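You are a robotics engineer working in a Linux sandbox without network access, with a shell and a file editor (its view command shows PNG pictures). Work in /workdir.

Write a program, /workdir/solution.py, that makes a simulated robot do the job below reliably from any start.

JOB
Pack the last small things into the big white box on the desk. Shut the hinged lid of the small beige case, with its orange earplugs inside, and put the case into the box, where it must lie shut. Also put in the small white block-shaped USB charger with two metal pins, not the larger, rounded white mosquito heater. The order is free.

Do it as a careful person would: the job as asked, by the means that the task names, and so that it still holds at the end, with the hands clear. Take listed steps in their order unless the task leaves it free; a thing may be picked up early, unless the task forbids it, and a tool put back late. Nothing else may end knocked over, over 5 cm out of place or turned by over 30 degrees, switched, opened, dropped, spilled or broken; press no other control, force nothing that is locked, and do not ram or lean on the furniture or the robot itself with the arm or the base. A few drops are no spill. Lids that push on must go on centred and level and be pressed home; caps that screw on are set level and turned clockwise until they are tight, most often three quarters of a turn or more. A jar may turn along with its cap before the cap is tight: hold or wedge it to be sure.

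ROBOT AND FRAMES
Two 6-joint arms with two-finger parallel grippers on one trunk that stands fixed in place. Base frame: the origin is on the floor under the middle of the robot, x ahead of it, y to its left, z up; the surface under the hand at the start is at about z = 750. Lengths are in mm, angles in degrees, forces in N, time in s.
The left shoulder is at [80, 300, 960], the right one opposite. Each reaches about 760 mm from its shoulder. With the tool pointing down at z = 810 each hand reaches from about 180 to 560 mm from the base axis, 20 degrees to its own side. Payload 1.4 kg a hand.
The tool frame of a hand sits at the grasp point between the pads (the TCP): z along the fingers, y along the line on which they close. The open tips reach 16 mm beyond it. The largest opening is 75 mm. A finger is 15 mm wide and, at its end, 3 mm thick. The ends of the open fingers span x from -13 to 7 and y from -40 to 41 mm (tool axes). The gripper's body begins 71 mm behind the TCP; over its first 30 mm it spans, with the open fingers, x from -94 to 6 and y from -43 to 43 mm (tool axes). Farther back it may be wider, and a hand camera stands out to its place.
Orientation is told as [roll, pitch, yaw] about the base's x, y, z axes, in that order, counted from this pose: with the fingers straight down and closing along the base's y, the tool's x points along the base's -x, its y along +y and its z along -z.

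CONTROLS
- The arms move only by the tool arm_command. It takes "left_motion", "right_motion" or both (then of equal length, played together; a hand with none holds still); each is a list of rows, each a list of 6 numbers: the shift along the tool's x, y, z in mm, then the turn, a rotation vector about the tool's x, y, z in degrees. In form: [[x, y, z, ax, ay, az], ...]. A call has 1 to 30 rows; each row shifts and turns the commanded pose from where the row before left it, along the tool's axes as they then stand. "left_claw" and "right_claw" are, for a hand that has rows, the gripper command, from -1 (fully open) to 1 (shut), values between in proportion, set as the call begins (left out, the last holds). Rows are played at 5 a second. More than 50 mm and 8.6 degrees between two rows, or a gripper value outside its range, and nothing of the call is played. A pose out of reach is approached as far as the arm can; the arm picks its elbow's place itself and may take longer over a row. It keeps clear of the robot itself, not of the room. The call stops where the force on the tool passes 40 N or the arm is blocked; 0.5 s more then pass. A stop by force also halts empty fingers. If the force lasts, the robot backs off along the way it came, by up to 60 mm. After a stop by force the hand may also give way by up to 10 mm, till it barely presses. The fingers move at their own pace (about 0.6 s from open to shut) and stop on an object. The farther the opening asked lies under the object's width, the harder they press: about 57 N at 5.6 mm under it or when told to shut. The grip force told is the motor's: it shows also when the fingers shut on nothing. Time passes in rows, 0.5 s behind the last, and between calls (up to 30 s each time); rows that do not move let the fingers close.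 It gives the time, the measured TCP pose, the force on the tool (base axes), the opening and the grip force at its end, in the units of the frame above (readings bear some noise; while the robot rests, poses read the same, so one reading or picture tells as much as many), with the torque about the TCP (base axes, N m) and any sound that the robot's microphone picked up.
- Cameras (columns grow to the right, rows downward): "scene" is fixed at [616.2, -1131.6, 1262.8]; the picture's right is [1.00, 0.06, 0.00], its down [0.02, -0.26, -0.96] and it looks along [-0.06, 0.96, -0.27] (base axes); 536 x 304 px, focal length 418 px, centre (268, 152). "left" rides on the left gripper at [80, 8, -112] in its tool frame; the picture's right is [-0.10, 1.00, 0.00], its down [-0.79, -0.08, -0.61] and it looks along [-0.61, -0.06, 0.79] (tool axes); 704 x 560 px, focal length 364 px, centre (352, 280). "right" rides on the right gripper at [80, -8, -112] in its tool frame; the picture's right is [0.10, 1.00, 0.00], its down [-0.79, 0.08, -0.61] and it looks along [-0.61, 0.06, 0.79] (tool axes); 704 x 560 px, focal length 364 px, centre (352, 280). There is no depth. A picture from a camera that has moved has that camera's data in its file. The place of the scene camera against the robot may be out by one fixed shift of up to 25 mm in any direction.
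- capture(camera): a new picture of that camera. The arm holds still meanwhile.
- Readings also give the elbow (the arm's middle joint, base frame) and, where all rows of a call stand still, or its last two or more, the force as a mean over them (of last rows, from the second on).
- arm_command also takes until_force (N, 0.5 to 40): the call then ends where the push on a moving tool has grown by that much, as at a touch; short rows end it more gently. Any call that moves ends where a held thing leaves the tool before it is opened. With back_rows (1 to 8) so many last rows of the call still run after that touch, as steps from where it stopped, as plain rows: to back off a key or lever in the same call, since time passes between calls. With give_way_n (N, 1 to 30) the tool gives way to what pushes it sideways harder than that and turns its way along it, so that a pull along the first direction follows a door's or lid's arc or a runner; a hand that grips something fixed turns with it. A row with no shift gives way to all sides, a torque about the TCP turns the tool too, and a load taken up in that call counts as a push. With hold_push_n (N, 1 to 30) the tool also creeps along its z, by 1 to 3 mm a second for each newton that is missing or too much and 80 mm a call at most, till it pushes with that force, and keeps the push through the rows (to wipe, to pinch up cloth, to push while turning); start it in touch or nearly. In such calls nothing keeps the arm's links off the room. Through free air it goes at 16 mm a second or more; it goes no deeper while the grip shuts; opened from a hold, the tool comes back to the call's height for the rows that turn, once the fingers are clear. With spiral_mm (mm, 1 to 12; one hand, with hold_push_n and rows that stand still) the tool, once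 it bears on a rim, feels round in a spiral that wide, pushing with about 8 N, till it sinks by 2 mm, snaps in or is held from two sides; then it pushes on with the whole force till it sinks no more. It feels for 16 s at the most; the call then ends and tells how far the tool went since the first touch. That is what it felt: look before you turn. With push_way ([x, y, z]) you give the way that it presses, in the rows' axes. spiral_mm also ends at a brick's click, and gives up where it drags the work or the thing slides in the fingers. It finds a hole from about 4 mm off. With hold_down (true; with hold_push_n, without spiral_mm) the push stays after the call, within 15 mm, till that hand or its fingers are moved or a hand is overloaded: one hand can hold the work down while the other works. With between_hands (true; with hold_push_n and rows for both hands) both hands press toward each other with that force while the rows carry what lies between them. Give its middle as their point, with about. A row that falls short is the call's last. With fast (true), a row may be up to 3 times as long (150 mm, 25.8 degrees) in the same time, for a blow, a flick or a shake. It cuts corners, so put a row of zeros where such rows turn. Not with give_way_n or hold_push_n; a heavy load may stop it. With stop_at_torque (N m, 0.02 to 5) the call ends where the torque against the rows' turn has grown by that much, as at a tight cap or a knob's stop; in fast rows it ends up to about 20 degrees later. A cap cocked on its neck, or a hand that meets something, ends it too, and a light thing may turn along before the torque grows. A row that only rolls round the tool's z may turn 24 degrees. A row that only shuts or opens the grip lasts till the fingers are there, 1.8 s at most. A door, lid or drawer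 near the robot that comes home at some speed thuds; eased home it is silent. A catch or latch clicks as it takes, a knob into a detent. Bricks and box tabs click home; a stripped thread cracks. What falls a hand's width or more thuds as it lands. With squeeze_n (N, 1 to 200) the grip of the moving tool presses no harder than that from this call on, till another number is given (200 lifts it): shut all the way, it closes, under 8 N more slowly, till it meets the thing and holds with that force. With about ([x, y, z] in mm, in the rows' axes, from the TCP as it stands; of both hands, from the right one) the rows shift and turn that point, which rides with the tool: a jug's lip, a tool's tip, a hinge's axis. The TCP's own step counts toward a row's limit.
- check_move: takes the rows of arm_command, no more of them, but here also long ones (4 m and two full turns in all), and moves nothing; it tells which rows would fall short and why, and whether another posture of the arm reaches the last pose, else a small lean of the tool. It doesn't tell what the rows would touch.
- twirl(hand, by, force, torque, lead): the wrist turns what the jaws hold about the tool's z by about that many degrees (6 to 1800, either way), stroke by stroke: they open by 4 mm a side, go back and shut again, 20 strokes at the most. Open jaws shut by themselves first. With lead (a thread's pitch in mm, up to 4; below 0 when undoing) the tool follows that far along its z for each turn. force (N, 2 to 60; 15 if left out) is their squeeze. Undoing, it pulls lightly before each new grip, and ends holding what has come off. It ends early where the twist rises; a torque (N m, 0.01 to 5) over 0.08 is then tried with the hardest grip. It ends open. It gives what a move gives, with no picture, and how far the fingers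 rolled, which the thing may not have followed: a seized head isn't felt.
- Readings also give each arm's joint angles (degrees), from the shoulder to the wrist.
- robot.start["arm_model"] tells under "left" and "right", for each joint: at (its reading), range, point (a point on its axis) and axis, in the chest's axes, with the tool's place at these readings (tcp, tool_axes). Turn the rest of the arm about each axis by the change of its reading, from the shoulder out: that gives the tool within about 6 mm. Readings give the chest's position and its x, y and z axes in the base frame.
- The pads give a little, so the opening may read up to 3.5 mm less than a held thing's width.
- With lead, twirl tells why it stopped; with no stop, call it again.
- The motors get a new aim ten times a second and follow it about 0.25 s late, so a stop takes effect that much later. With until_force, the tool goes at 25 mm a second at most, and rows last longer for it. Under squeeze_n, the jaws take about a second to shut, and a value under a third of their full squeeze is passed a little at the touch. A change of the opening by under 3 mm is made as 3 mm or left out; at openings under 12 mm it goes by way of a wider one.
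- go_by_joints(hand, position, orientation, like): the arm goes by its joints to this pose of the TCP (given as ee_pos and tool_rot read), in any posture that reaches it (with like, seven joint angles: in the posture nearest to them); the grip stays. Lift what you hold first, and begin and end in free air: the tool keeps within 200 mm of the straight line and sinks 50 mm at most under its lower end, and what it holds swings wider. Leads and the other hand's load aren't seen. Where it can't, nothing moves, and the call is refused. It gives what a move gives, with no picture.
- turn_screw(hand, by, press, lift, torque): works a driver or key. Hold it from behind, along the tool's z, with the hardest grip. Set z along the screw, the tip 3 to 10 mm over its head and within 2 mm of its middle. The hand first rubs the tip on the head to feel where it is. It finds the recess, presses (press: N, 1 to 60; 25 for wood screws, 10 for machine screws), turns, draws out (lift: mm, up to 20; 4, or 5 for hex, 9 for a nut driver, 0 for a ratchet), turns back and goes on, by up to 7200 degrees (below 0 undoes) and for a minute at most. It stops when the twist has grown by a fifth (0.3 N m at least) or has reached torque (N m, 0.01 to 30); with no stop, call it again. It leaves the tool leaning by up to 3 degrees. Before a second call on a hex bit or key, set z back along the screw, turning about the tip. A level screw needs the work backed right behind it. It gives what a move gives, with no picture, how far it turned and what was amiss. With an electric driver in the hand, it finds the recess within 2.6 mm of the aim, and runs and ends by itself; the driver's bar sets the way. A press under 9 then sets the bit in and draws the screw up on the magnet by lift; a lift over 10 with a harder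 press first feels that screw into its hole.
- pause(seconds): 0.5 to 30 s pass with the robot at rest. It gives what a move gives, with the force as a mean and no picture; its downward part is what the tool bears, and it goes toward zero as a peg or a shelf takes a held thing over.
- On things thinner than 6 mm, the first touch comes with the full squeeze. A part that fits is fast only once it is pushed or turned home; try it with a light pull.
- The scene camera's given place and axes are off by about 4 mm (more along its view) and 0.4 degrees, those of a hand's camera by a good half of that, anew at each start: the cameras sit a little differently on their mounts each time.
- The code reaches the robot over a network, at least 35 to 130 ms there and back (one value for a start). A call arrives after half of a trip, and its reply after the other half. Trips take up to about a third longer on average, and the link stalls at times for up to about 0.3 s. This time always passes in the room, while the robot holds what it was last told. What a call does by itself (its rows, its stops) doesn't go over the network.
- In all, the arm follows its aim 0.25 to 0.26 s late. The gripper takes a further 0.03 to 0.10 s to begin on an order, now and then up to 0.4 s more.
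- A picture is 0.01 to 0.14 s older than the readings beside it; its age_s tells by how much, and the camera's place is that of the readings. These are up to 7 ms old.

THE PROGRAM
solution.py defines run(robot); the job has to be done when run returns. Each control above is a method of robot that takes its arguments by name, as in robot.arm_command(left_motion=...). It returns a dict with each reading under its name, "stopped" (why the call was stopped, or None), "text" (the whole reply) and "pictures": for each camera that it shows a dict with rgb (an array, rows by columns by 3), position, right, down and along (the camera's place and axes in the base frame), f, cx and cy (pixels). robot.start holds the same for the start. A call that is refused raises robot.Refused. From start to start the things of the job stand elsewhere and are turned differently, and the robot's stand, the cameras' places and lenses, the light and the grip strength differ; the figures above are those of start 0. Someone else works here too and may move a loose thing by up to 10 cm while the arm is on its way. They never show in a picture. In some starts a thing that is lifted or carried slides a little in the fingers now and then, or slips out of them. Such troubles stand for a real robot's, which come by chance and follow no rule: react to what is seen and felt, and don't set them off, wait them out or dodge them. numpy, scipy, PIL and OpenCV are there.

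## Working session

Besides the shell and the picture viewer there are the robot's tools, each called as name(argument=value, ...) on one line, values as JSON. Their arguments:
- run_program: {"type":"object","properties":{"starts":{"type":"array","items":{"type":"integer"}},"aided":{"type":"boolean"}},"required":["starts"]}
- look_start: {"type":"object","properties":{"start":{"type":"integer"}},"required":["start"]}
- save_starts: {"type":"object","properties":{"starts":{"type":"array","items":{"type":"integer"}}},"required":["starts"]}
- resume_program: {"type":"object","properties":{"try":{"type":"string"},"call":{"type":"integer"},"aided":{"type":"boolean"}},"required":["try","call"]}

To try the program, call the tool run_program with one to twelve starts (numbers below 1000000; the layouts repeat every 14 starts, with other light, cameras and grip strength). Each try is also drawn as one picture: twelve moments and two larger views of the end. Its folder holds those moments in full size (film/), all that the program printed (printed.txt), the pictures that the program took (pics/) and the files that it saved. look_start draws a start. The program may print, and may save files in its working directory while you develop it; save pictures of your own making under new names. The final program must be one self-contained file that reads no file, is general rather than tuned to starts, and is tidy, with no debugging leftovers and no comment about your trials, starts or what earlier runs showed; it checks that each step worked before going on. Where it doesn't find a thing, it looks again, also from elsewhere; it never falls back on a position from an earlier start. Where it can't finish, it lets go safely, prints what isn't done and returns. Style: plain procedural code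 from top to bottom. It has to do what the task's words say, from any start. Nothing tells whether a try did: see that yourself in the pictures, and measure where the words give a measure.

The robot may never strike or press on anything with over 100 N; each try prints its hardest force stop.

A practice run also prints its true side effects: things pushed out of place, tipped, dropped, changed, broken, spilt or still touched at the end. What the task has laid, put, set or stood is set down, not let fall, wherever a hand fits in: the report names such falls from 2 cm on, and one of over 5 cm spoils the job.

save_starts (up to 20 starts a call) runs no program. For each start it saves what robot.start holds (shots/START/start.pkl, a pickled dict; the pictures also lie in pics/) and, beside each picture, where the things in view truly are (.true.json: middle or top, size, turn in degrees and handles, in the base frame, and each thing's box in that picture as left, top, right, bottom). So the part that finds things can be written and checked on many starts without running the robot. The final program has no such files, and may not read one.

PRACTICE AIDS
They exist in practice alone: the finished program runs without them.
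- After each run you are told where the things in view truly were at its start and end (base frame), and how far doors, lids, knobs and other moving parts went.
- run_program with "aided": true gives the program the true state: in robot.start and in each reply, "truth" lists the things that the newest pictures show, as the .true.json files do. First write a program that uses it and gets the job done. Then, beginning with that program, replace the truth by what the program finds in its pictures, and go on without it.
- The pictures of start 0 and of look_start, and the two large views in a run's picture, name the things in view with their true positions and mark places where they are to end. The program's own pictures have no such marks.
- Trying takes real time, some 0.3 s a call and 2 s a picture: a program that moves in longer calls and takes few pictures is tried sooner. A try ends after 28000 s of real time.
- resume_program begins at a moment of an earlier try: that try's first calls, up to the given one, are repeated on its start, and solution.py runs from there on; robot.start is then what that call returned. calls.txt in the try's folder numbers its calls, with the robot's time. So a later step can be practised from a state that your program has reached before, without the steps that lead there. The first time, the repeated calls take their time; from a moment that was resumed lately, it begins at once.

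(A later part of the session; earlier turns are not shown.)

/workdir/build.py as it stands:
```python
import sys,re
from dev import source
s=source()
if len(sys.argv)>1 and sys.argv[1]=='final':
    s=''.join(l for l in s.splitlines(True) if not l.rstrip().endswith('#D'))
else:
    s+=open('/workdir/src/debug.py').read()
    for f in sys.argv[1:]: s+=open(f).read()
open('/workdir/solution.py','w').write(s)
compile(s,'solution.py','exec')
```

View /workdir/m.png

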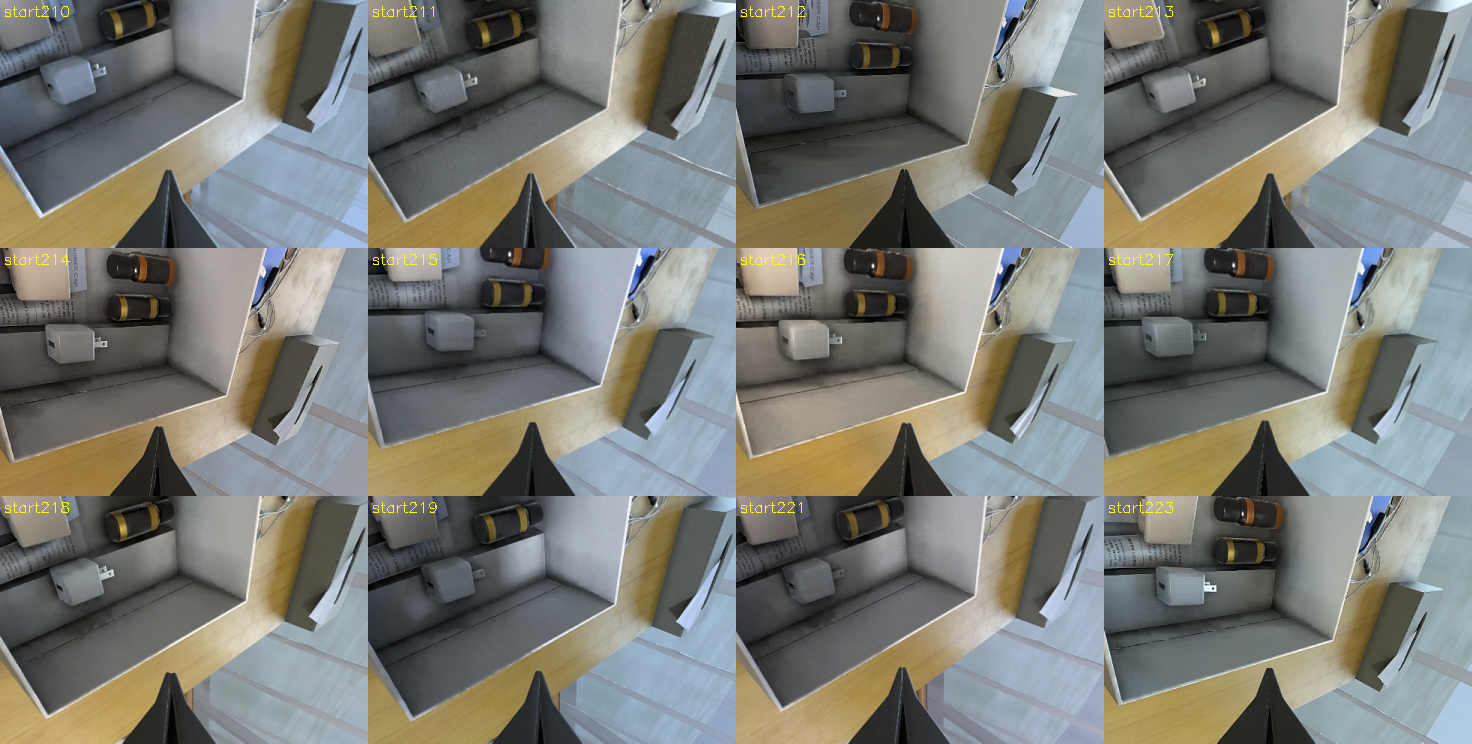

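View /workdir/runs/051_start214/film.png

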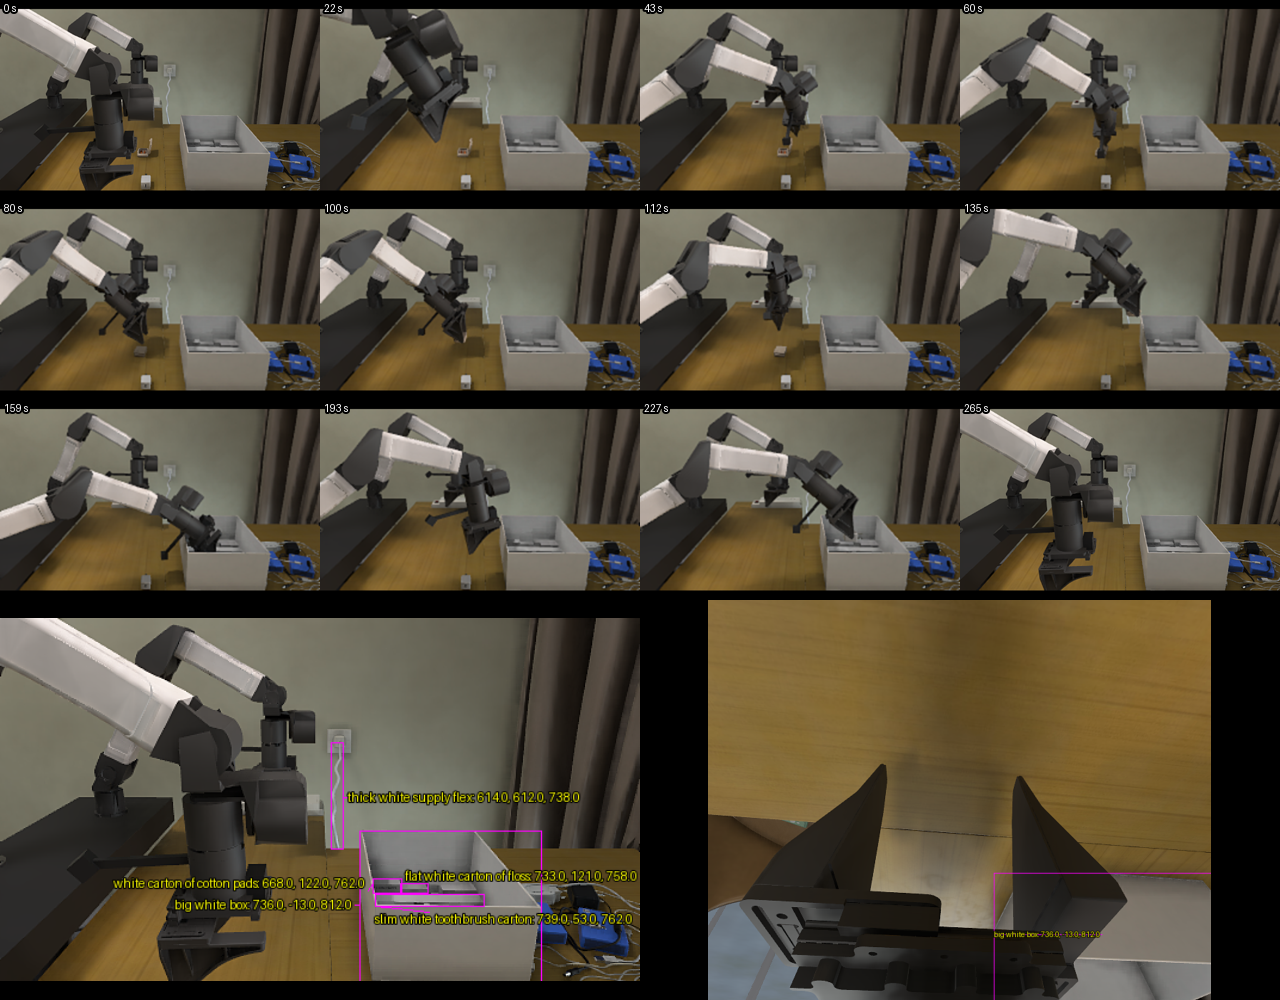

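run_program(starts=[220,222,31415,271828,404040,60606,737373,818181,90210,5551,246802,135791])

```text
start 220: the program ran to its end; ended at 229 s after 126 calls; force stops 0; side effects: none; picture: runs/052_start220/film.png
truly, at the start (base frame, mm): earplug case lid middle [508.0, 50.0, 785.0], turned to 100.0 degrees (shut 0.0, open 115.0); beige earplug case middle [480.0, 50.0, 757.0], turned -90.0 degrees; big white box middle [736.0, -13.0, 812.0], turned -91.0 degrees; white usb charger middle [500.0, -130.0, 763.0], turned -89.0 degrees; orange earplug middle [474.0, 50.0, 759.0], turned 0.0 degrees; orange earplug middle [486.0, 50.0, 759.0], turned -179.0 degrees; cap of the body lotion tube middle [637.0, -95.0, 767.0], turned -91.0 degrees; white tube of body lotion middle [690.0, -95.0, 760.0], turned -91.0 degrees; broad white shoe cloth carton middle [735.0, -136.0, 762.0], turned -91.0 degrees; pale pouch with a shower cap middle [686.0, -49.0, 759.0]; thick white supply flex middle [614.0, 612.0, 738.0]; cap of the shampoo tube middle [722.0, 21.0, 767.0], turned -92.0 degrees
truly, at the end (base frame, mm): earplug case lid middle [693.0, -61.0, 780.0], turned to -0.0 degrees (shut 0.0, open 115.0); beige earplug case middle [694.0, -58.0, 770.0], turned -90.0 degrees; big white box middle [736.0, -13.0, 812.0], turned -91.0 degrees; white usb charger middle [716.0, -123.0, 785.0], turned 120.0 degrees; cap of the body lotion tube middle [637.0, -95.0, 767.0], turned -91.0 degrees; white tube of body lotion middle [690.0, -95.0, 760.0], turned -91.0 degrees; orange earplug middle [684.0, -66.0, 769.0], turned -5.0 degrees; broad white shoe cloth carton middle [735.0, -136.0, 762.0], turned -91.0 degrees; orange earplug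 middle [703.0, -67.0, 770.0], turned -169.0 degrees; pale pouch with a shower cap middle [685.0, -49.0, 759.0]; thick white supply flex middle [614.0, 612.0, 738.0]; cap of the shampoo tube middle [722.0, 21.0, 767.0], turned -92.0 degrees
truly, parts that move: earplug case lid turns from 0 (shut) to 115 (open) degrees: 100 at the start, -0 to 100 on the way, -0 at the end; red switch of the socket block turns from -12 (shut) to 12 (open) degrees: -12 at the start, -12 to -12 on the way, -12 at the end
The charger and the shut case are in the box.

start 222: the program ran to its end; ended at 224 s after 124 calls; force stops 0; side effects: none; picture: runs/052_start222/film.png
truly, at the start (base frame, mm): earplug case lid middle [508.0, 50.0, 785.0], turned to 100.0 degrees (shut 0.0, open 115.0); beige earplug case middle [480.0, 50.0, 757.0], turned -90.0 degrees; big white box middle [736.0, -13.0, 812.0], turned -91.0 degrees; white usb charger middle [500.0, -130.0, 763.0], turned -89.0 degrees; orange earplug middle [474.0, 50.0, 759.0], turned 0.0 degrees; orange earplug middle [486.0, 50.0, 759.0], turned -179.0 degrees; white carton of cotton pads middle [668.0, 122.0, 762.0], turned -91.0 degrees; flat white carton of floss middle [733.0, 121.0, 758.0], turned -91.0 degrees; pale pouch with a shower cap middle [686.0, -49.0, 759.0]; thick white supply flex middle [614.0, 612.0, 738.0]; slim white toothbrush carton middle [739.0, 53.0, 762.0], turned -91.0 degrees; cap of the shampoo tube middle [722.0, 21.0, 767.0], turned -92.0 degrees
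truly, at the end (base frame, mm): earplug case lid middle [701.0, -58.0, 782.0], turned to -0.0 degrees (shut 0.0, open 115.0); beige earplug case middle [703.0, -57.0, 772.0], turned -89.0 degrees; big white box middle [736.0, -13.0, 812.0], turned -91.0 degrees; white carton of cotton pads middle [668.0, 122.0, 762.0], turned -91.0 degrees; orange earplug middle [697.0, -66.0, 771.0], turned -8.0 degrees; flat white carton of floss middle [733.0, 121.0, 758.0], turned -91.0 degrees; orange earplug middle [692.0, -51.0, 772.0], turned -136.0 degrees; pale pouch with a shower cap middle [687.0, -49.0, 760.0]; thick white supply flex middle [614.0, 612.0, 738.0]; slim white toothbrush carton middle [739.0, 53.0, 762.0], turned -91.0 degrees; cap of the shampoo tube middle [722.0, 21.0, 767.0], turned -92.0 degrees
truly, parts that move: earplug case lid turns from 0 (shut) to 115 (open) degrees: 100 at the start, -0 to 100 on the way, -0 at the end; red switch of the socket block turns from -12 (shut) to 12 (open) degrees: -12 at the start, -12 to -12 on the way, -12 at the end
The charger and the shut case are in the box.

start 31415: the program ran to its end; ended at 234 s after 130 calls; force stops 0; side effects: beige earplug case was let fall 3 cm into its place; picture: runs/052_start31415/film.png
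truly, at the start (base frame, mm): earplug case lid middle [508.0, 50.0, 785.0], turned to 100.0 degrees (shut 0.0, open 115.0); beige earplug case middle [480.0, 50.0, 757.0], turned -90.0 degrees; big white box middle [736.0, -13.0, 812.0], turned -91.0 degrees; white usb charger middle [500.0, -130.0, 763.0], turned -89.0 degrees; orange earplug middle [474.0, 50.0, 759.0], turned 0.0 degrees; orange earplug middle [486.0, 50.0, 759.0], turned -179.0 degrees; white carton of cotton pads middle [668.0, 122.0, 762.0], turned -91.0 degrees; flat white carton of floss middle [733.0, 121.0, 758.0], turned -91.0 degrees; thick white supply flex middle [614.0, 612.0, 738.0]; slim white toothbrush carton middle [739.0, 53.0, 762.0], turned -91.0 degrees; cap of the shampoo tube middle [722.0, 21.0, 767.0], turned -92.0 degrees
truly, at the end (base frame, mm): earplug case lid middle [735.0, -60.0, 779.0], turned to -0.0 degrees (shut 0.0, open 115.0); beige earplug case middle [732.0, -59.0, 768.0], turned -93.0 degrees; big white box middle [736.0, -13.0, 812.0], turned -91.0 degrees; white carton of cotton pads middle [668.0, 122.0, 762.0], turned -91.0 degrees; flat white carton of floss middle [733.0, 121.0, 758.0], turned -91.0 degrees; thick white supply flex middle [614.0, 612.0, 738.0]; orange earplug middle [728.0, -67.0, 771.0], turned -37.0 degrees; orange earplug middle [736.0, -72.0, 768.0], turned 102.0 degrees; slim white toothbrush carton middle [739.0, 53.0, 762.0], turned -91.0 degrees; cap of the shampoo tube middle [722.0, 21.0, 767.0], turned -92.0 degrees
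truly, parts that move: earplug case lid turns from 0 (shut) to 115 (open) degrees: 100 at the start, -0 to 100 on the way, -0 at the end; red switch of the socket block turns from -12 (shut) to 12 (open) degrees: -12 at the start, -12 to -12 on the way, -12 at the end
The charger and the shut case are in the box.

start 271828: the program ran to its end; ended at 232 s after 130 calls; force stops 0; side effects: none; picture: runs/052_start271828/film.png
truly, at the start (base frame, mm): earplug case lid middle [508.0, 50.0, 785.0], turned to 100.0 degrees (shut 0.0, open 115.0); beige earplug case middle [480.0, 50.0, 757.0], turned -90.0 degrees; big white box middle [736.0, -13.0, 812.0], turned -91.0 degrees; white usb charger middle [500.0, -130.0, 763.0], turned -89.0 degrees; orange earplug middle [474.0, 50.0, 759.0], turned 0.0 degrees; orange earplug middle [486.0, 50.0, 759.0], turned -179.0 degrees; white carton of cotton pads middle [668.0, 122.0, 762.0], turned -91.0 degrees; flat white carton of floss middle [733.0, 121.0, 758.0], turned -91.0 degrees; thick white supply flex middle [614.0, 612.0, 738.0]; slim white toothbrush carton middle [739.0, 53.0, 762.0], turned -91.0 degrees; cap of the shampoo tube middle [722.0, 21.0, 767.0], turned -92.0 degrees
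truly, at the end (base frame, mm): earplug case lid middle [699.0, -55.0, 783.0], turned to -0.0 degrees (shut 0.0, open 115.0); beige earplug case middle [701.0, -53.0, 772.0], turned -85.0 degrees; big white box middle [736.0, -13.0, 812.0], turned -91.0 degrees; white carton of cotton pads middle [668.0, 122.0, 762.0], turned -91.0 degrees; orange earplug middle [691.0, -63.0, 771.0], turned -5.0 degrees; orange earplug middle [700.0, -63.0, 772.0], turned 10.0 degrees; flat white carton of floss middle [733.0, 121.0, 758.0], turned -91.0 degrees; thick white supply flex middle [614.0, 612.0, 738.0]; slim white toothbrush carton middle [739.0, 53.0, 762.0], turned -91.0 degrees; cap of the shampoo tube middle [722.0, 21.0, 767.0], turned -92.0 degrees
truly, parts that move: earplug case lid turns from 0 (shut) to 115 (open) degrees: 100 at the start, -0 to 100 on the way, -0 at the end; red switch of the socket block turns from -12 (shut) to 12 (open) degrees: -12 at the start, -12 to -12 on the way, -12 at the end
The charger and the shut case are in the box.

start 404040: the program ran to its end; ended at 212 s after 123 calls; force stops 0; side effects: none; picture: runs/052_start404040/film.png
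truly, at the start (base frame, mm): earplug case lid middle [508.0, 0.0, 785.0], turned to 100.0 degrees (shut 0.0, open 115.0); beige earplug case middle [480.0, 0.0, 757.0], turned -90.0 degrees; big white box middle [736.0, -63.0, 812.0], turned -91.0 degrees; white usb charger middle [500.0, -180.0, 763.0], turned -89.0 degrees; cap of the body lotion tube middle [637.0, -145.0, 767.0], turned -91.0 degrees; orange earplug middle [474.0, 0.0, 759.0], turned 0.0 degrees; orange earplug middle [486.0, 0.0, 759.0], turned -179.0 degrees; white tube of body lotion middle [690.0, -145.0, 760.0], turned -91.0 degrees; thick white supply flex middle [614.0, 562.0, 738.0]; pale pouch with a shower cap middle [686.0, -99.0, 759.0]; broad white shoe cloth carton middle [735.0, -186.0, 762.0], turned -91.0 degrees; black comb middle [726.0, -52.0, 755.0], turned -95.0 degrees; cap of the hair oil bottle middle [776.0, -110.0, 765.0], turned -92.0 degrees; cap of the shampoo tube middle [722.0, -29.0, 767.0], turned -92.0 degrees; brown bottle of toner middle [801.0, -146.0, 765.0], turned 89.0 degrees
truly, at the end (base frame, mm): earplug case lid middle [687.0, -102.0, 781.0], turned to -0.0 degrees (shut 0.0, open 115.0); beige earplug case middle [689.0, -102.0, 771.0], turned -91.0 degrees; big white box middle [736.0, -63.0, 812.0], turned -91.0 degrees; white usb charger middle [716.0, -169.0, 785.0], turned 109.0 degrees; cap of the body lotion tube middle [637.0, -145.0, 767.0], turned -91.0 degrees; white tube of body lotion middle [690.0, -145.0, 760.0], turned -91.0 degrees; orange earplug middle [683.0, -111.0, 772.0], turned -2.0 degrees; orange earplug middle [678.0, -95.0, 771.0], turned -178.0 degrees; thick white supply flex middle [614.0, 562.0, 738.0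]; pale pouch with a shower cap middle [685.0, -99.0, 760.0]; broad white shoe cloth carton middle [735.0, -186.0, 762.0], turned -91.0 degrees; black comb middle [726.0, -52.0, 755.0], turned -95.0 degrees; cap of the shampoo tube middle [722.0, -29.0, 767.0], turned -92.0 degrees; cap of the hair oil bottle middle [776.0, -110.0, 765.0], turned -92.0 degrees; brown bottle of toner middle [801.0, -146.0, 765.0], turned 89.0 degrees
truly, parts that move: earplug case lid turns from 0 (shut) to 115 (open) degrees: 100 at the start, -0 to 100 on the way, -0 at the end
The charger and the shut case are in the box.

start 60606: the program ran to its end; ended at 228 s after 135 calls; force stops 0; side effects: none; picture: runs/052_start60606/film.png
truly, at the start (base frame, mm): earplug case lid middle [508.0, 0.0, 785.0], turned to 100.0 degrees (shut 0.0, open 115.0); beige earplug case middle [480.0, 0.0, 757.0], turned -90.0 degrees; big white box middle [736.0, -63.0, 812.0], turned -91.0 degrees; white usb charger middle [500.0, -180.0, 763.0], turned -89.0 degrees; orange earplug middle [474.0, 0.0, 759.0], turned 0.0 degrees; orange earplug middle [486.0, 0.0, 759.0], turned -179.0 degrees; thick white supply flex middle [614.0, 562.0, 738.0]; white carton of cotton pads middle [668.0, 72.0, 762.0], turned -91.0 degrees; flat white carton of floss middle [733.0, 71.0, 758.0], turned -91.0 degrees; black comb middle [726.0, -52.0, 755.0], turned -95.0 degrees; cap of the shampoo tube middle [722.0, -29.0, 767.0], turned -92.0 degrees
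truly, at the end (base frame, mm): earplug case lid middle [690.0, -107.0, 781.0], turned to -0.0 degrees (shut 0.0, open 115.0); beige earplug case middle [691.0, -105.0, 771.0], turned -90.0 degrees; big white box middle [736.0, -63.0, 812.0], turned -91.0 degrees; orange earplug middle [684.0, -115.0, 770.0], turned 60.0 degrees; orange earplug middle [680.0, -98.0, 773.0], turned -16.0 degrees; thick white supply flex middle [614.0, 562.0, 738.0]; white carton of cotton pads middle [668.0, 72.0, 762.0], turned -91.0 degrees; flat white carton of floss middle [733.0, 71.0, 758.0], turned -91.0 degrees; black comb middle [726.0, -52.0, 755.0], turned -95.0 degrees; cap of the shampoo tube middle [722.0, -29.0, 767.0], turned -92.0 degrees
truly, parts that move: earplug case lid turns from 0 (shut) to 115 (open) degrees: 100 at the start, -0 to 100 on the way, -0 at the end
The charger and the shut case are in the box.

start 737373: the program ran to its end; ended at 230 s after 121 calls; force stops 0; side effects: none; picture: runs/052_start737373/film.png
truly, at the start (base frame, mm): earplug case lid middle [508.0, 50.0, 785.0], turned to 100.0 degrees (shut 0.0, open 115.0); beige earplug case middle [480.0, 50.0, 757.0], turned -90.0 degrees; big white box middle [736.0, -13.0, 812.0], turned -91.0 degrees; white usb charger middle [500.0, -130.0, 763.0], turned -89.0 degrees; orange earplug middle [474.0, 50.0, 759.0], turned 0.0 degrees; orange earplug middle [486.0, 50.0, 759.0], turned -179.0 degrees; cap of the body lotion tube middle [637.0, -95.0, 767.0], turned -91.0 degrees; white tube of body lotion middle [690.0, -95.0, 760.0], turned -91.0 degrees; broad white shoe cloth carton middle [735.0, -136.0, 762.0], turned -91.0 degrees; pale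 pouch with a shower cap middle [686.0, -49.0, 759.0]; thick white supply flex middle [614.0, 612.0, 738.0]; cap of the shampoo tube middle [722.0, 21.0, 767.0], turned -92.0 degrees
truly, at the end (base frame, mm): earplug case lid middle [690.0, -59.0, 780.0], turned to -0.0 degrees (shut 0.0, open 115.0); beige earplug case middle [691.0, -57.0, 770.0], turned -87.0 degrees; big white box middle [736.0, -13.0, 812.0], turned -91.0 degrees; white usb charger middle [718.0, -121.0, 785.0], turned 115.0 degrees; cap of the body lotion tube middle [637.0, -95.0, 767.0], turned -91.0 degrees; white tube of body lotion middle [690.0, -95.0, 760.0], turned -91.0 degrees; orange earplug middle [681.0, -66.0, 769.0], turned -15.0 degrees; orange earplug middle [690.0, -66.0, 770.0], turned 71.0 degrees; broad white shoe cloth carton middle [735.0, -136.0, 762.0], turned -91.0 degrees; pale pouch with a shower cap middle [686.0, -49.0, 759.0]; thick white supply flex middle [614.0, 612.0, 738.0]; cap of the shampoo tube middle [722.0, 21.0, 767.0], turned -92.0 degrees
truly, parts that move: earplug case lid turns from 0 (shut) to 115 (open) degrees: 100 at the start, -0 to 100 on the way, -0 at the end
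The charger and the shut case are in the box.

start 818181: the program ran to its end; ended at 245 s after 128 calls; force stops 0; side effects: none; picture: runs/052_start818181/film.png
truly, at the start (base frame, mm): earplug case lid middle [508.0, 50.0, 785.0], turned to 100.0 degrees (shut 0.0, open 115.0); beige earplug case middle [480.0, 50.0, 757.0], turned -90.0 degrees; big white box middle [736.0, -13.0, 812.0], turned -91.0 degrees; white usb charger middle [500.0, -130.0, 763.0], turned -89.0 degrees; orange earplug middle [474.0, 50.0, 759.0], turned 0.0 degrees; orange earplug middle [486.0, 50.0, 759.0], turned -179.0 degrees; cap of the body lotion tube middle [637.0, -95.0, 767.0], turned -91.0 degrees; white tube of body lotion middle [690.0, -95.0, 760.0], turned -91.0 degrees; broad white shoe cloth carton middle [735.0, -136.0, 762.0], turned -91.0 degrees; pale pouch with a shower cap middle [686.0, -49.0, 759.0]; thick white supply flex middle [614.0, 612.0, 738.0]
truly, at the end (base frame, mm): earplug case lid middle [700.0, -50.0, 783.0], turned to -0.0 degrees (shut 0.0, open 115.0); beige earplug case middle [703.0, -50.0, 772.0], turned -99.0 degrees; big white box middle [736.0, -13.0, 812.0], turned -91.0 degrees; white usb charger middle [716.0, -122.0, 785.0], turned 115.0 degrees; cap of the body lotion tube middle [637.0, -95.0, 767.0], turned -91.0 degrees; white tube of body lotion middle [690.0, -95.0, 760.0], turned -91.0 degrees; broad white shoe cloth carton middle [735.0, -136.0, 762.0], turned -91.0 degrees; orange earplug middle [696.0, -57.0, 773.0], turned -43.0 degrees; pale pouch with a shower cap middle [686.0, -49.0, 760.0]; thick white supply flex middle [614.0, 612.0, 738.0]; orange earplug middle [693.0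, -43.0, 772.0], turned 172.0 degrees
truly, parts that move: earplug case lid turns from 0 (shut) to 115 (open) degrees: 100 at the start, -0 to 100 on the way, -0 at the end; red switch of the socket block turns from -12 (shut) to 12 (open) degrees: -12 at the start, -12 to -12 on the way, -12 at the end
The charger and the shut case are in the box.

start 90210: the program ran to its end; ended at 231 s after 124 calls; force stops 0; side effects: none; picture: runs/052_start90210/film.png
truly, at the start (base frame, mm): earplug case lid middle [508.0, 50.0, 785.0], turned to 100.0 degrees (shut 0.0, open 115.0); beige earplug case middle [480.0, 50.0, 757.0], turned -90.0 degrees; big white box middle [736.0, -13.0, 812.0], turned -91.0 degrees; white usb charger middle [500.0, -130.0, 763.0], turned -89.0 degrees; orange earplug middle [474.0, 50.0, 759.0], turned 0.0 degrees; orange earplug middle [486.0, 50.0, 759.0], turned -179.0 degrees; white carton of cotton pads middle [668.0, 122.0, 762.0], turned -91.0 degrees; flat white carton of floss middle [733.0, 121.0, 758.0], turned -91.0 degrees; pale pouch with a shower cap middle [686.0, -49.0, 759.0]; thick white supply flex middle [614.0, 612.0, 738.0]; slim white toothbrush carton middle [739.0, 53.0, 762.0], turned -91.0 degrees; cap of the shampoo tube middle [722.0, 21.0, 767.0], turned -92.0 degrees
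truly, at the end (base frame, mm): earplug case lid middle [689.0, -58.0, 782.0], turned to -0.0 degrees (shut 0.0, open 115.0); beige earplug case middle [691.0, -57.0, 771.0], turned -96.0 degrees; big white box middle [736.0, -13.0, 812.0], turned -91.0 degrees; white carton of cotton pads middle [668.0, 122.0, 762.0], turned -91.0 degrees; orange earplug middle [686.0, -65.0, 771.0], turned 7.0 degrees; orange earplug middle [679.0, -56.0, 772.0], turned -20.0 degrees; pale pouch with a shower cap middle [685.0, -50.0, 760.0]; flat white carton of floss middle [733.0, 121.0, 758.0], turned -91.0 degrees; thick white supply flex middle [614.0, 612.0, 738.0]; slim white toothbrush carton middle [739.0, 53.0, 762.0], turned -91.0 degrees; cap of the shampoo tube middle [722.0, 21.0, 767.0], turned -92.0 degrees
truly, parts that move: earplug case lid turns from 0 (shut) to 115 (open) degrees: 100 at the start, -0 to 100 on the way, -0 at the end; red switch of the socket block turns from -12 (shut) to 12 (open) degrees: -12 at the start, -12 to -12 on the way, -12 at the end
The charger and the shut case are in the box.

start 5551: the program ran to its end; ended at 232 s after 124 calls; force stops 0; side effects: none; picture: runs/052_start5551/film.png
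truly, at the start (base frame, mm): earplug case lid middle [508.0, 50.0, 785.0], turned to 100.0 degrees (shut 0.0, open 115.0); beige earplug case middle [480.0, 50.0, 757.0], turned -90.0 degrees; big white box middle [736.0, -13.0, 812.0], turned -91.0 degrees; white usb charger middle [500.0, -130.0, 763.0], turned -89.0 degrees; orange earplug middle [474.0, 50.0, 759.0], turned 0.0 degrees; orange earplug middle [486.0, 50.0, 759.0], turned -179.0 degrees; white carton of cotton pads middle [668.0, 122.0, 762.0], turned -91.0 degrees; flat white carton of floss middle [733.0, 121.0, 758.0], turned -91.0 degrees; thick white supply flex middle [614.0, 612.0, 738.0]; slim white toothbrush carton middle [739.0, 53.0, 762.0], turned -91.0 degrees
truly, at the end (base frame, mm): earplug case lid middle [694.0, -57.0, 782.0], turned to -0.0 degrees (shut 0.0, open 115.0); beige earplug case middle [696.0, -56.0, 772.0], turned -89.0 degrees; big white box middle [736.0, -13.0, 812.0], turned -91.0 degrees; white carton of cotton pads middle [668.0, 122.0, 762.0], turned -91.0 degrees; orange earplug middle [689.0, -65.0, 771.0], turned 0.0 degrees; flat white carton of floss middle [733.0, 121.0, 758.0], turned -91.0 degrees; orange earplug middle [685.0, -48.0, 773.0], turned -59.0 degrees; thick white supply flex middle [614.0, 612.0, 738.0]; slim white toothbrush carton middle [739.0, 53.0, 762.0], turned -91.0 degrees
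truly, parts that move: earplug case lid turns from 0 (shut) to 115 (open) degrees: 100 at the start, -0 to 100 on the way, -0 at the end; red switch of the socket block turns from -12 (shut) to 12 (open) degrees: -12 at the start, -12 to -12 on the way, -12 at the end
The charger and the shut case are in the box.

start 246802: the program ran to its end; ended at 233 s after 127 calls; force stops 0; side effects: none; picture: runs/052_start246802/film.png
truly, at the start (base frame, mm): earplug case lid middle [508.0, 50.0, 785.0], turned to 100.0 degrees (shut 0.0, open 115.0); beige earplug case middle [480.0, 50.0, 757.0], turned -90.0 degrees; big white box middle [736.0, -13.0, 812.0], turned -91.0 degrees; white usb charger middle [500.0, -130.0, 763.0], turned -89.0 degrees; orange earplug middle [474.0, 50.0, 759.0], turned 0.0 degrees; orange earplug middle [486.0, 50.0, 759.0], turned -179.0 degrees; white carton of cotton pads middle [668.0, 122.0, 762.0], turned -91.0 degrees; flat white carton of floss middle [733.0, 121.0, 758.0], turned -91.0 degrees; thick white supply flex middle [614.0, 612.0, 738.0]; slim white toothbrush carton middle [739.0, 53.0, 762.0], turned -91.0 degrees; cap of the shampoo tube middle [722.0, 21.0, 767.0], turned -92.0 degrees
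truly, at the end (base frame, mm): earplug case lid middle [696.0, -52.0, 782.0], turned to -0.0 degrees (shut 0.0, open 115.0); beige earplug case middle [698.0, -51.0, 772.0], turned -86.0 degrees; big white box middle [736.0, -13.0, 812.0], turned -91.0 degrees; white carton of cotton pads middle [668.0, 122.0, 762.0], turned -91.0 degrees; orange earplug middle [688.0, -58.0, 771.0], turned -1.0 degrees; orange earplug middle [697.0, -60.0, 773.0], turned 23.0 degrees; flat white carton of floss middle [733.0, 121.0, 758.0], turned -91.0 degrees; thick white supply flex middle [614.0, 612.0, 738.0]; slim white toothbrush carton middle [739.0, 53.0, 762.0], turned -91.0 degrees; cap of the shampoo tube middle [722.0, 21.0, 767.0], turned -92.0 degrees
truly, parts that move: earplug case lid turns from 0 (shut) to 115 (open) degrees: 100 at the start, -0 to 100 on the way, -0 at the end; red switch of the socket block turns from -12 (shut) to 12 (open) degrees: -12 at the start, -12 to -12 on the way, -12 at the end
The charger and the shut case are in the box.

start 135791: the program ran to its end; ended at 323 s after 170 calls; force stops 0; side effects: earplug case was dropped, not set down; beige earplug case was let fall 11 cm into its place; picture: runs/052_start135791/film.png
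truly, at the start (base frame, mm): earplug case lid middle [508.0, 50.0, 785.0], turned to 100.0 degrees (shut 0.0, open 115.0); beige earplug case middle [480.0, 50.0, 757.0], turned -90.0 degrees; big white box middle [736.0, -13.0, 812.0], turned -91.0 degrees; white usb charger middle [500.0, -130.0, 763.0], turned -89.0 degrees; orange earplug middle [474.0, 50.0, 759.0], turned 0.0 degrees; orange earplug middle [486.0, 50.0, 759.0], turned -179.0 degrees; cap of the body lotion tube middle [637.0, -95.0, 767.0], turned -91.0 degrees; white tube of body lotion middle [690.0, -95.0, 760.0], turned -91.0 degrees; broad white shoe cloth carton middle [735.0, -136.0, 762.0], turned -91.0 degrees; pale pouch with a shower cap middle [686.0, -49.0, 759.0]; thick white supply flex middle [614.0, 612.0, 738.0]
truly, at the end (base frame, mm): earplug case lid middle [604.0, 4.0, 773.0], turned to -0.0 degrees (shut 0.0, open 115.0); beige earplug case middle [615.0, 4.0, 773.0], turned -91.0 degrees; big white box middle [736.0, -13.0, 812.0], turned -91.0 degrees; white usb charger middle [718.0, -121.0, 785.0], turned 114.0 degrees; cap of the body lotion tube middle [637.0, -95.0, 767.0], turned -91.0 degrees; white tube of body lotion middle [690.0, -95.0, 760.0], turned -91.0 degrees; broad white shoe cloth carton middle [735.0, -136.0, 762.0], turned -91.0 degrees; pale pouch with a shower cap middle [686.0, -49.0, 759.0]; thick white supply flex middle [614.0, 612.0, 738.0]
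truly, parts that move: earplug case lid turns from 0 (shut) to 115 (open) degrees: 100 at the start, -0 to 100 on the way, -0 at the end; red switch of the socket block turns from -12 (shut) to 12 (open) degrees: -12 at the start, -12 to -12 on the way, -12 at the end
Not done: the case was not found
```

```bash
cd /workdir && d=runs/052_start135791; cat $d/printed.txt | tail -5; sed -n 55,100p $d/calls.txt | cut -c1-170; ls $d/pics | grep png | tr '\n' ' '
```

```text
Not done: the case was not found
55 100.9 s arm_command
56 101.0 s capture
57 104.5 s arm_command
58 104.6 s capture
59 109.7 s arm_command
60 109.8 s capture
61 112.2 s arm_command
62 112.4 s capture
63 115.1 s arm_command
64 115.2 s capture
65 118.6 s arm_command
66 118.7 s capture
67 122.6 s arm_command
68 122.7 s capture
69 126.2 s arm_command
70 126.3 s capture
71 128.5 s arm_command
72 128.6 s capture
73 132.0 s arm_command
74 132.1 s capture
75 135.6 s arm_command
76 135.7 s capture
77 140.2 s arm_command
78 140.3 s capture
79 144.4 s arm_command
80 144.4 s capture
81 148.1 s arm_command
82 148.2 s capture
83 151.9 s arm_command
84 152.0 s capture
85 159.5 s arm_command
86 159.6 s capture
87 166.4 s arm_command
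88 167.8 s arm_command
89 170.4 s arm_command
90 170.4 s capture
91 174.8 s arm_command
92 174.9 s capture
93 178.2 s arm_command
94 178.2 s capture
95 181.1 s arm_command
96 181.2 s capture
97 186.1 s arm_command
98 186.2 s capture
99 189.7 s arm_command
100 189.8 s capture
000_left.png 000_right.png 000_scene.png 002_right.png 005_right.png 007_right.png 010_right.png 012_right.png 015_right.png 017_right.png 020_right.png 023_right.png 025_right.png 036_right.png 039_right.png 051_right.png 055_right.png 061_right.png 064_right.png 068_right.png 070_right.png 073_right.png 075_right.png 078_right.png 080_right.png 083_right.png 085_right.png 088_right.png 090_right.png 092_right.png 095_right.png 097_right.png 100_right.png 102_right.png 104_right.png 107_right.png 112_left.png 114_left.png 117_left.png 119_left.png 121_left.png 124_left.png 126_left.png 128_left.png 131_left.png 133_left.png 135_left.png 138_left.png 140_left.png 142_left.png 144_left.png 146_left.png 149_left.png 151_left.png 154_left.png 157_right.png 160_right.png 162_right.png 167_right.png 170_right.png 173_right.png 177_right.png 201_right.png 
```

View /workdir/runs/052_start135791/film.png

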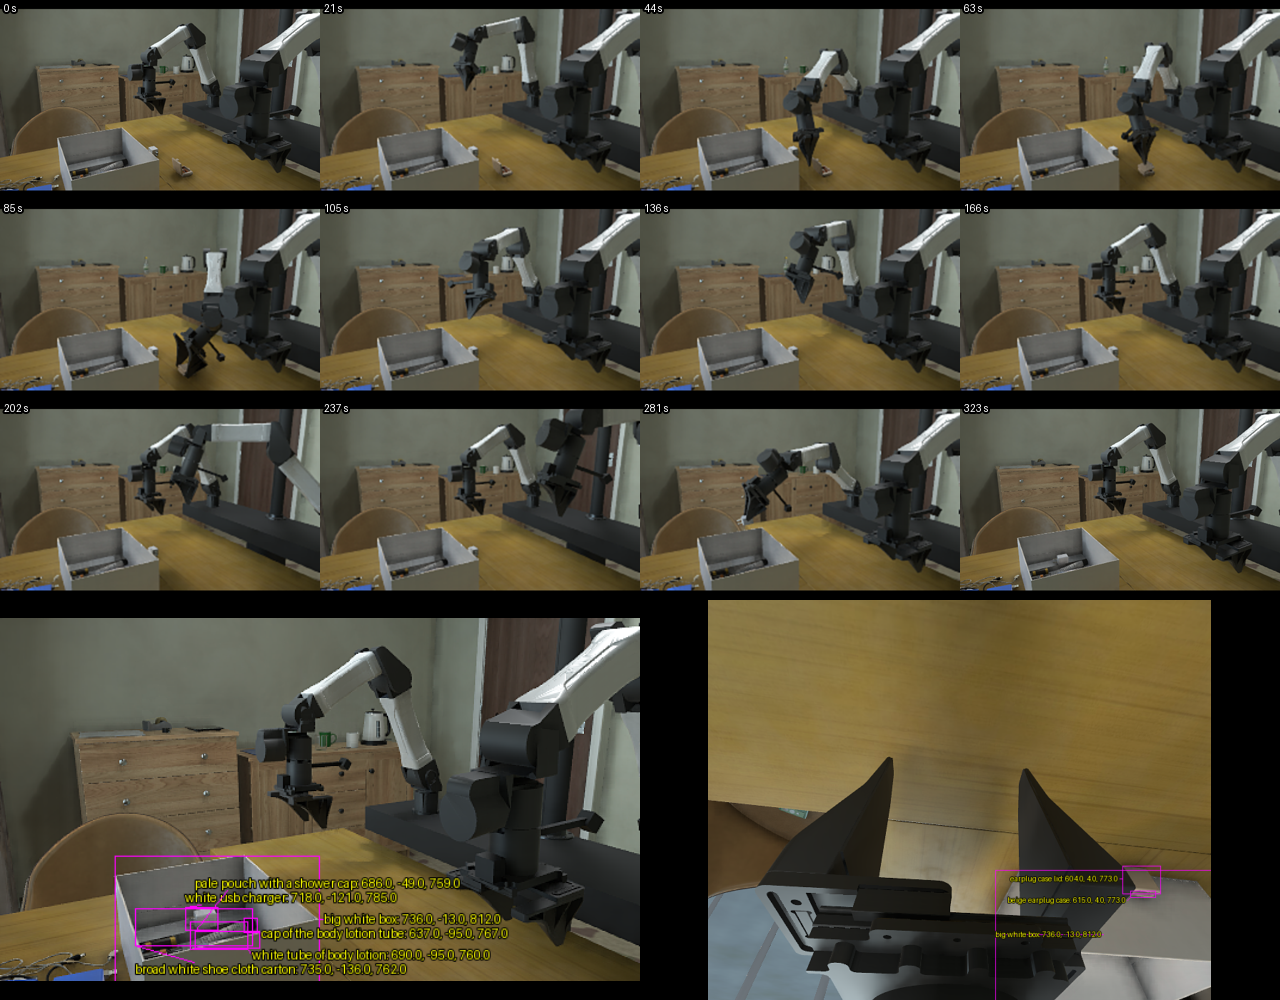

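```bash
cd /workdir && d=runs/052_start135791; sed -n 36,56p $d/calls.txt | tr '\n' ';'; python3 - <<'E'
import cv2,numpy as np
d='runs/052_start135791/pics/'
ims=[]
for n in '039 051 055 061 064 068 070 073 075'.split():
    im=cv2.imread(d+n+'_right.png');im=np.uint8(np.clip(im*(210/np.percentile(im,97)),0,255))
    ims.append(cv2.putText(cv2.resize(im[:440],None,fx=.7,fy=.7,interpolation=cv2.INTER_AREA),n,(3,16),0,.5,(0,255,255)))
cv2.imwrite('m.png',np.concatenate([np.concatenate(ims[i:i+3],1) for i in range(0,len(ims),3)],0))
E
```

```text
36 62.8 s arm_command;37 63.8 s arm_command;38 64.8 s arm_command;39 66.4 s arm_command;40 72.6 s arm_command;41 72.7 s capture;42 80.0 s arm_command;43 81.0 s arm_command;44 81.1 s capture;45 83.6 s arm_command;46 85.2 s arm_command;47 87.2 s arm_command;48 88.5 s arm_command;49 88.6 s capture;50 90.8 s arm_command;51 90.9 s capture;52 94.8 s arm_command;53 98.0 s arm_command;54 98.0 s capture;55 100.9 s arm_command;56 101.0 s capture;
```

View /workdir/m.png

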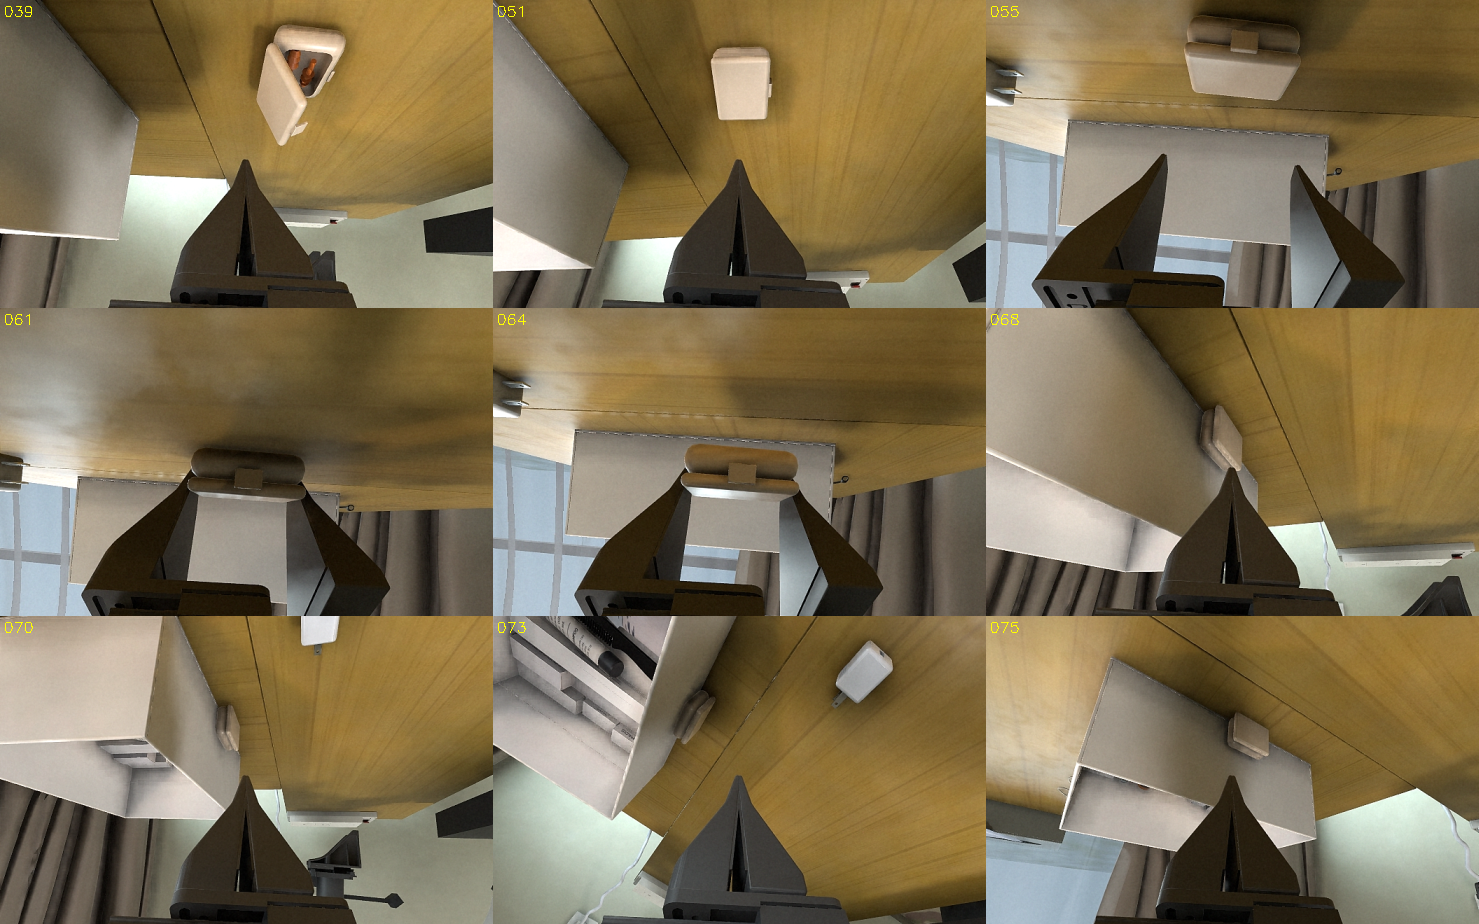

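```bash
cd /workdir && python3 build.py && echo ok
```

```text
ok
```

run_program(starts=[135791], aided=true)

```text
start 135791: the program ran to its end; ended at 224 s after 123 calls; force stops 0; side effects: none; picture: runs/053_start135791/film.png
truly, at the start (base frame, mm): earplug case lid middle [508.0, 50.0, 785.0], turned to 100.0 degrees (shut 0.0, open 115.0); beige earplug case middle [480.0, 50.0, 757.0], turned -90.0 degrees; big white box middle [736.0, -13.0, 812.0], turned -91.0 degrees; white usb charger middle [500.0, -130.0, 763.0], turned -89.0 degrees; orange earplug middle [474.0, 50.0, 759.0], turned 0.0 degrees; orange earplug middle [486.0, 50.0, 759.0], turned -179.0 degrees; cap of the body lotion tube middle [637.0, -95.0, 767.0], turned -91.0 degrees; white tube of body lotion middle [690.0, -95.0, 760.0], turned -91.0 degrees; broad white shoe cloth carton middle [735.0, -136.0, 762.0], turned -91.0 degrees; pale pouch with a shower cap middle [686.0, -49.0, 759.0]; thick white supply flex middle [614.0, 612.0, 738.0]
truly, at the end (base frame, mm): earplug case lid middle [709.0, -61.0, 780.0], turned to -0.0 degrees (shut 0.0, open 115.0); beige earplug case middle [710.0, -58.0, 770.0], turned -90.0 degrees; big white box middle [736.0, -13.0, 812.0], turned -91.0 degrees; white usb charger middle [721.0, -119.0, 785.0], turned 106.0 degrees; cap of the body lotion tube middle [637.0, -95.0, 767.0], turned -91.0 degrees; white tube of body lotion middle [690.0, -95.0, 760.0], turned -91.0 degrees; broad white shoe cloth carton middle [735.0, -136.0, 762.0], turned -91.0 degrees; orange earplug middle [699.0, -61.0, 770.0], turned -105.0 degrees; orange earplug middle [706.0, -67.0, 768.0], turned -7.0 degrees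; thick white supply flex middle [614.0, 612.0, 738.0]
truly, parts that move: earplug case lid turns from 0 (shut) to 115 (open) degrees: 100 at the start, -0 to 100 on the way, -0 at the end; red switch of the socket block turns from -12 (shut) to 12 (open) degrees: -12 at the start, -12 to -12 on the way, -12 at the end
The charger and the shut case are in the box.
```

```bash
cd /workdir && for f in x11 x12 x13 x14; do echo "--- $f"; cut -c1-220 $f.py | head -24; done
```

```text
--- x11

def main(robot):
    import types
    st, D = pickle.load(open("/workdir/runs/038_start132/dump.pkl", "rb"))
    arm = new_arm(types.SimpleNamespace(start=st), "right"); arm["robot"] = robot
    x = [x for x in D[:49] if x[0] == "look"][-1]
    D2 = pickle.load(open("/workdir/runs/040_start132/dump.pkl", "rb"))[1]
    arm["cal"], arm["boxes"], arm["load"] = x[2], x[3], [x for x in D2 if x[0] == "look" and x[5] is not None][0][5]
    arm["reply"] = robot.start; arm["aim"] = D[48][2]; arm["goal"] = joints(arm)
    def show(tag):
        r = arm["reply"]; p, R = hand_pose(arm)
        t = [t for t in r.get("truth", []) if "beige" in t["name"]]
        print(tag, "t%.1f" % r["time_s"], p.round(), grip_width(arm), truth_of(r), [((np.array(k["centre"]) - p) @ R).round(1) for k in t], r["stopped"])
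    show("start")
    robot.capture(camera="right")
    for k in range(WAIT):
        rest(arm, 2.0); show("rest")
    robot.capture(camera="right")
    spot = plan_spot(arm, 113, 62, 8)
    foot, heading, _ = near_wall(arm)
    p, R = true_chain(arm, way_in(spot)[0], arm["cal"])[:2]
    frame = turn(UP, heading)
    before = solve(arm, p + frame @ [-100, 0, 45], turn(frame[:, 1], 6) @ R, spot)[0]
    q0 = joints(arm)
--- x12

def main(robot):
    import types
    st, D = pickle.load(open("/workdir/runs/038_start132/dump.pkl", "rb"))
    arm = new_arm(types.SimpleNamespace(start=st), "right"); arm["robot"] = robot
    x = [x for x in D[:49] if x[0] == "look"][-1]
    arm["cal"], arm["boxes"] = x[2], x[3]
    arm["reply"] = robot.start; arm["aim"] = D[45][2]; arm["goal"] = joints(arm); arm["slack"] = np.array([1., 1, 1, -1, 1, 1])
    def state():
        r = arm["reply"]; p, R = hand_pose(arm)
        t = [t for t in r.get("truth", []) if "beige" in t["name"]][0]
        return (np.array(t["centre"]) - p) @ R, t
    p0, R0 = hand_pose(arm); c0 = np.array(state()[1]["centre"])
    for back in BACKS:
        c = np.array(state()[1]["centre"])
        p = p0 + [c[0] - c0[0] - back, c[1] - c0[1], 0]
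        path = solve(arm, p + np.outer([58, 32, 16, 0], UP), R0, joints(arm))[0]
        if np.linalg.norm(p - hand_pose(arm)[0]) > 2:
            play(arm, path[1:2], step=10.0); settle(arm); play(arm, path[2:], step=10.0); settle(arm)
        set_grip(arm, 0, squeeze_n=35); set_grip(arm, 0)
        a, t = state(); w = grip_width(arm)
        play(arm, path[-2::-1], step=15.0)
        b, t = state()
        print("back", back, "t%.0f" % arm["reply"]["time_s"], a.round(1), "slid", (b - a).round(1), "tilt %.0f" % t["tilt"], w, grip_width(arm), arm["reply"]["stopped"])
--- x13

def main(robot):
    import types
    st, D = pickle.load(open("/workdir/runs/038_start132/dump.pkl", "rb"))
    arm = new_arm(types.SimpleNamespace(start=st), "right"); arm["robot"] = robot
    x = [x for x in D[:49] if x[0] == "look"][-1]
    arm["cal"], arm["boxes"] = x[2], x[3]
    thing = [x[4]["case"] for x in D[:49] if x[0] == "look" and "case" in x[4]][-1]
    arm["reply"] = robot.start; arm["aim"] = D[47][2]; arm["goal"] = joints(arm); arm["slack"] = np.array([1., 1, 1, -1, 1, 1])
    path, width = plan_grip(arm, thing)
    p, R = hand_pose(arm)
    origin, axes = on_desk(thing["state"][:3])
    block = np.mgrid[-0.5:0.6:0.5, -0.5:0.6:0.5, 0:2].reshape(3, -1).T * SIZES["case"]
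    arm["load"], arm["taken"] = (block @ axes.T + origin + thing["state"][4] * UP - p) @ R, ("case", thing, path)
    arm["as gripped"] = snap(arm)
    play(arm, path[-2::-1], step=15.0)
    print(holds(arm), truth_of(arm["reply"]), has_slid(arm, snap(arm)))
    set_down(arm)
    print(truth_of(arm["reply"]))
--- x14

job = main
def main(robot):
    import types
    global new_arm, survey
    st, D = pickle.load(open("/workdir/runs/%s/dump.pkl" % FROM, "rb"))
    make, look_round = new_arm, survey
    def new_arm(robot, hand):
        arm = make(types.SimpleNamespace(start=st), hand); arm["robot"] = robot
        arm["reply"] = robot.start; arm["aim"] = arm["goal"] = joints(arm); arm["clicked"] = True
        return arm
    def survey(arm):
        j = json.load(open("/workdir/runs/%s/pics/000_%s.json" % (FROM, arm["hand"])))
        pic = dict({k: np.array(v) for k, v in j.items()}, rgb=np.zeros((560, 704, 3), np.uint8))
        now = arm["reply"]; arm["reply"] = st; arm["mount"] = make_view(arm, pic)["mount"]; arm["reply"] = now
        for place in SURVEY: look_from(arm, place)
        if arm["hand"] == "right":
            arm["fell"] = True
            arm["things"]["case"] = {"shape": "case", "state": np.array([545., -10, 0, 0, 0]), "score": 1}
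        return True
    job(robot)
import json
FROM = "038_start132"
```

```bash
cd /workdir && sed -e 's/^FROM.*/FROM = "053_start135791"/' -e 's/\[545., -10, 0, 0, 0\]/[560., 0, 0, 0, 0]/' x14.py > x17.py && python3 build.py x17.py && echo ok
```

```text
ok
```

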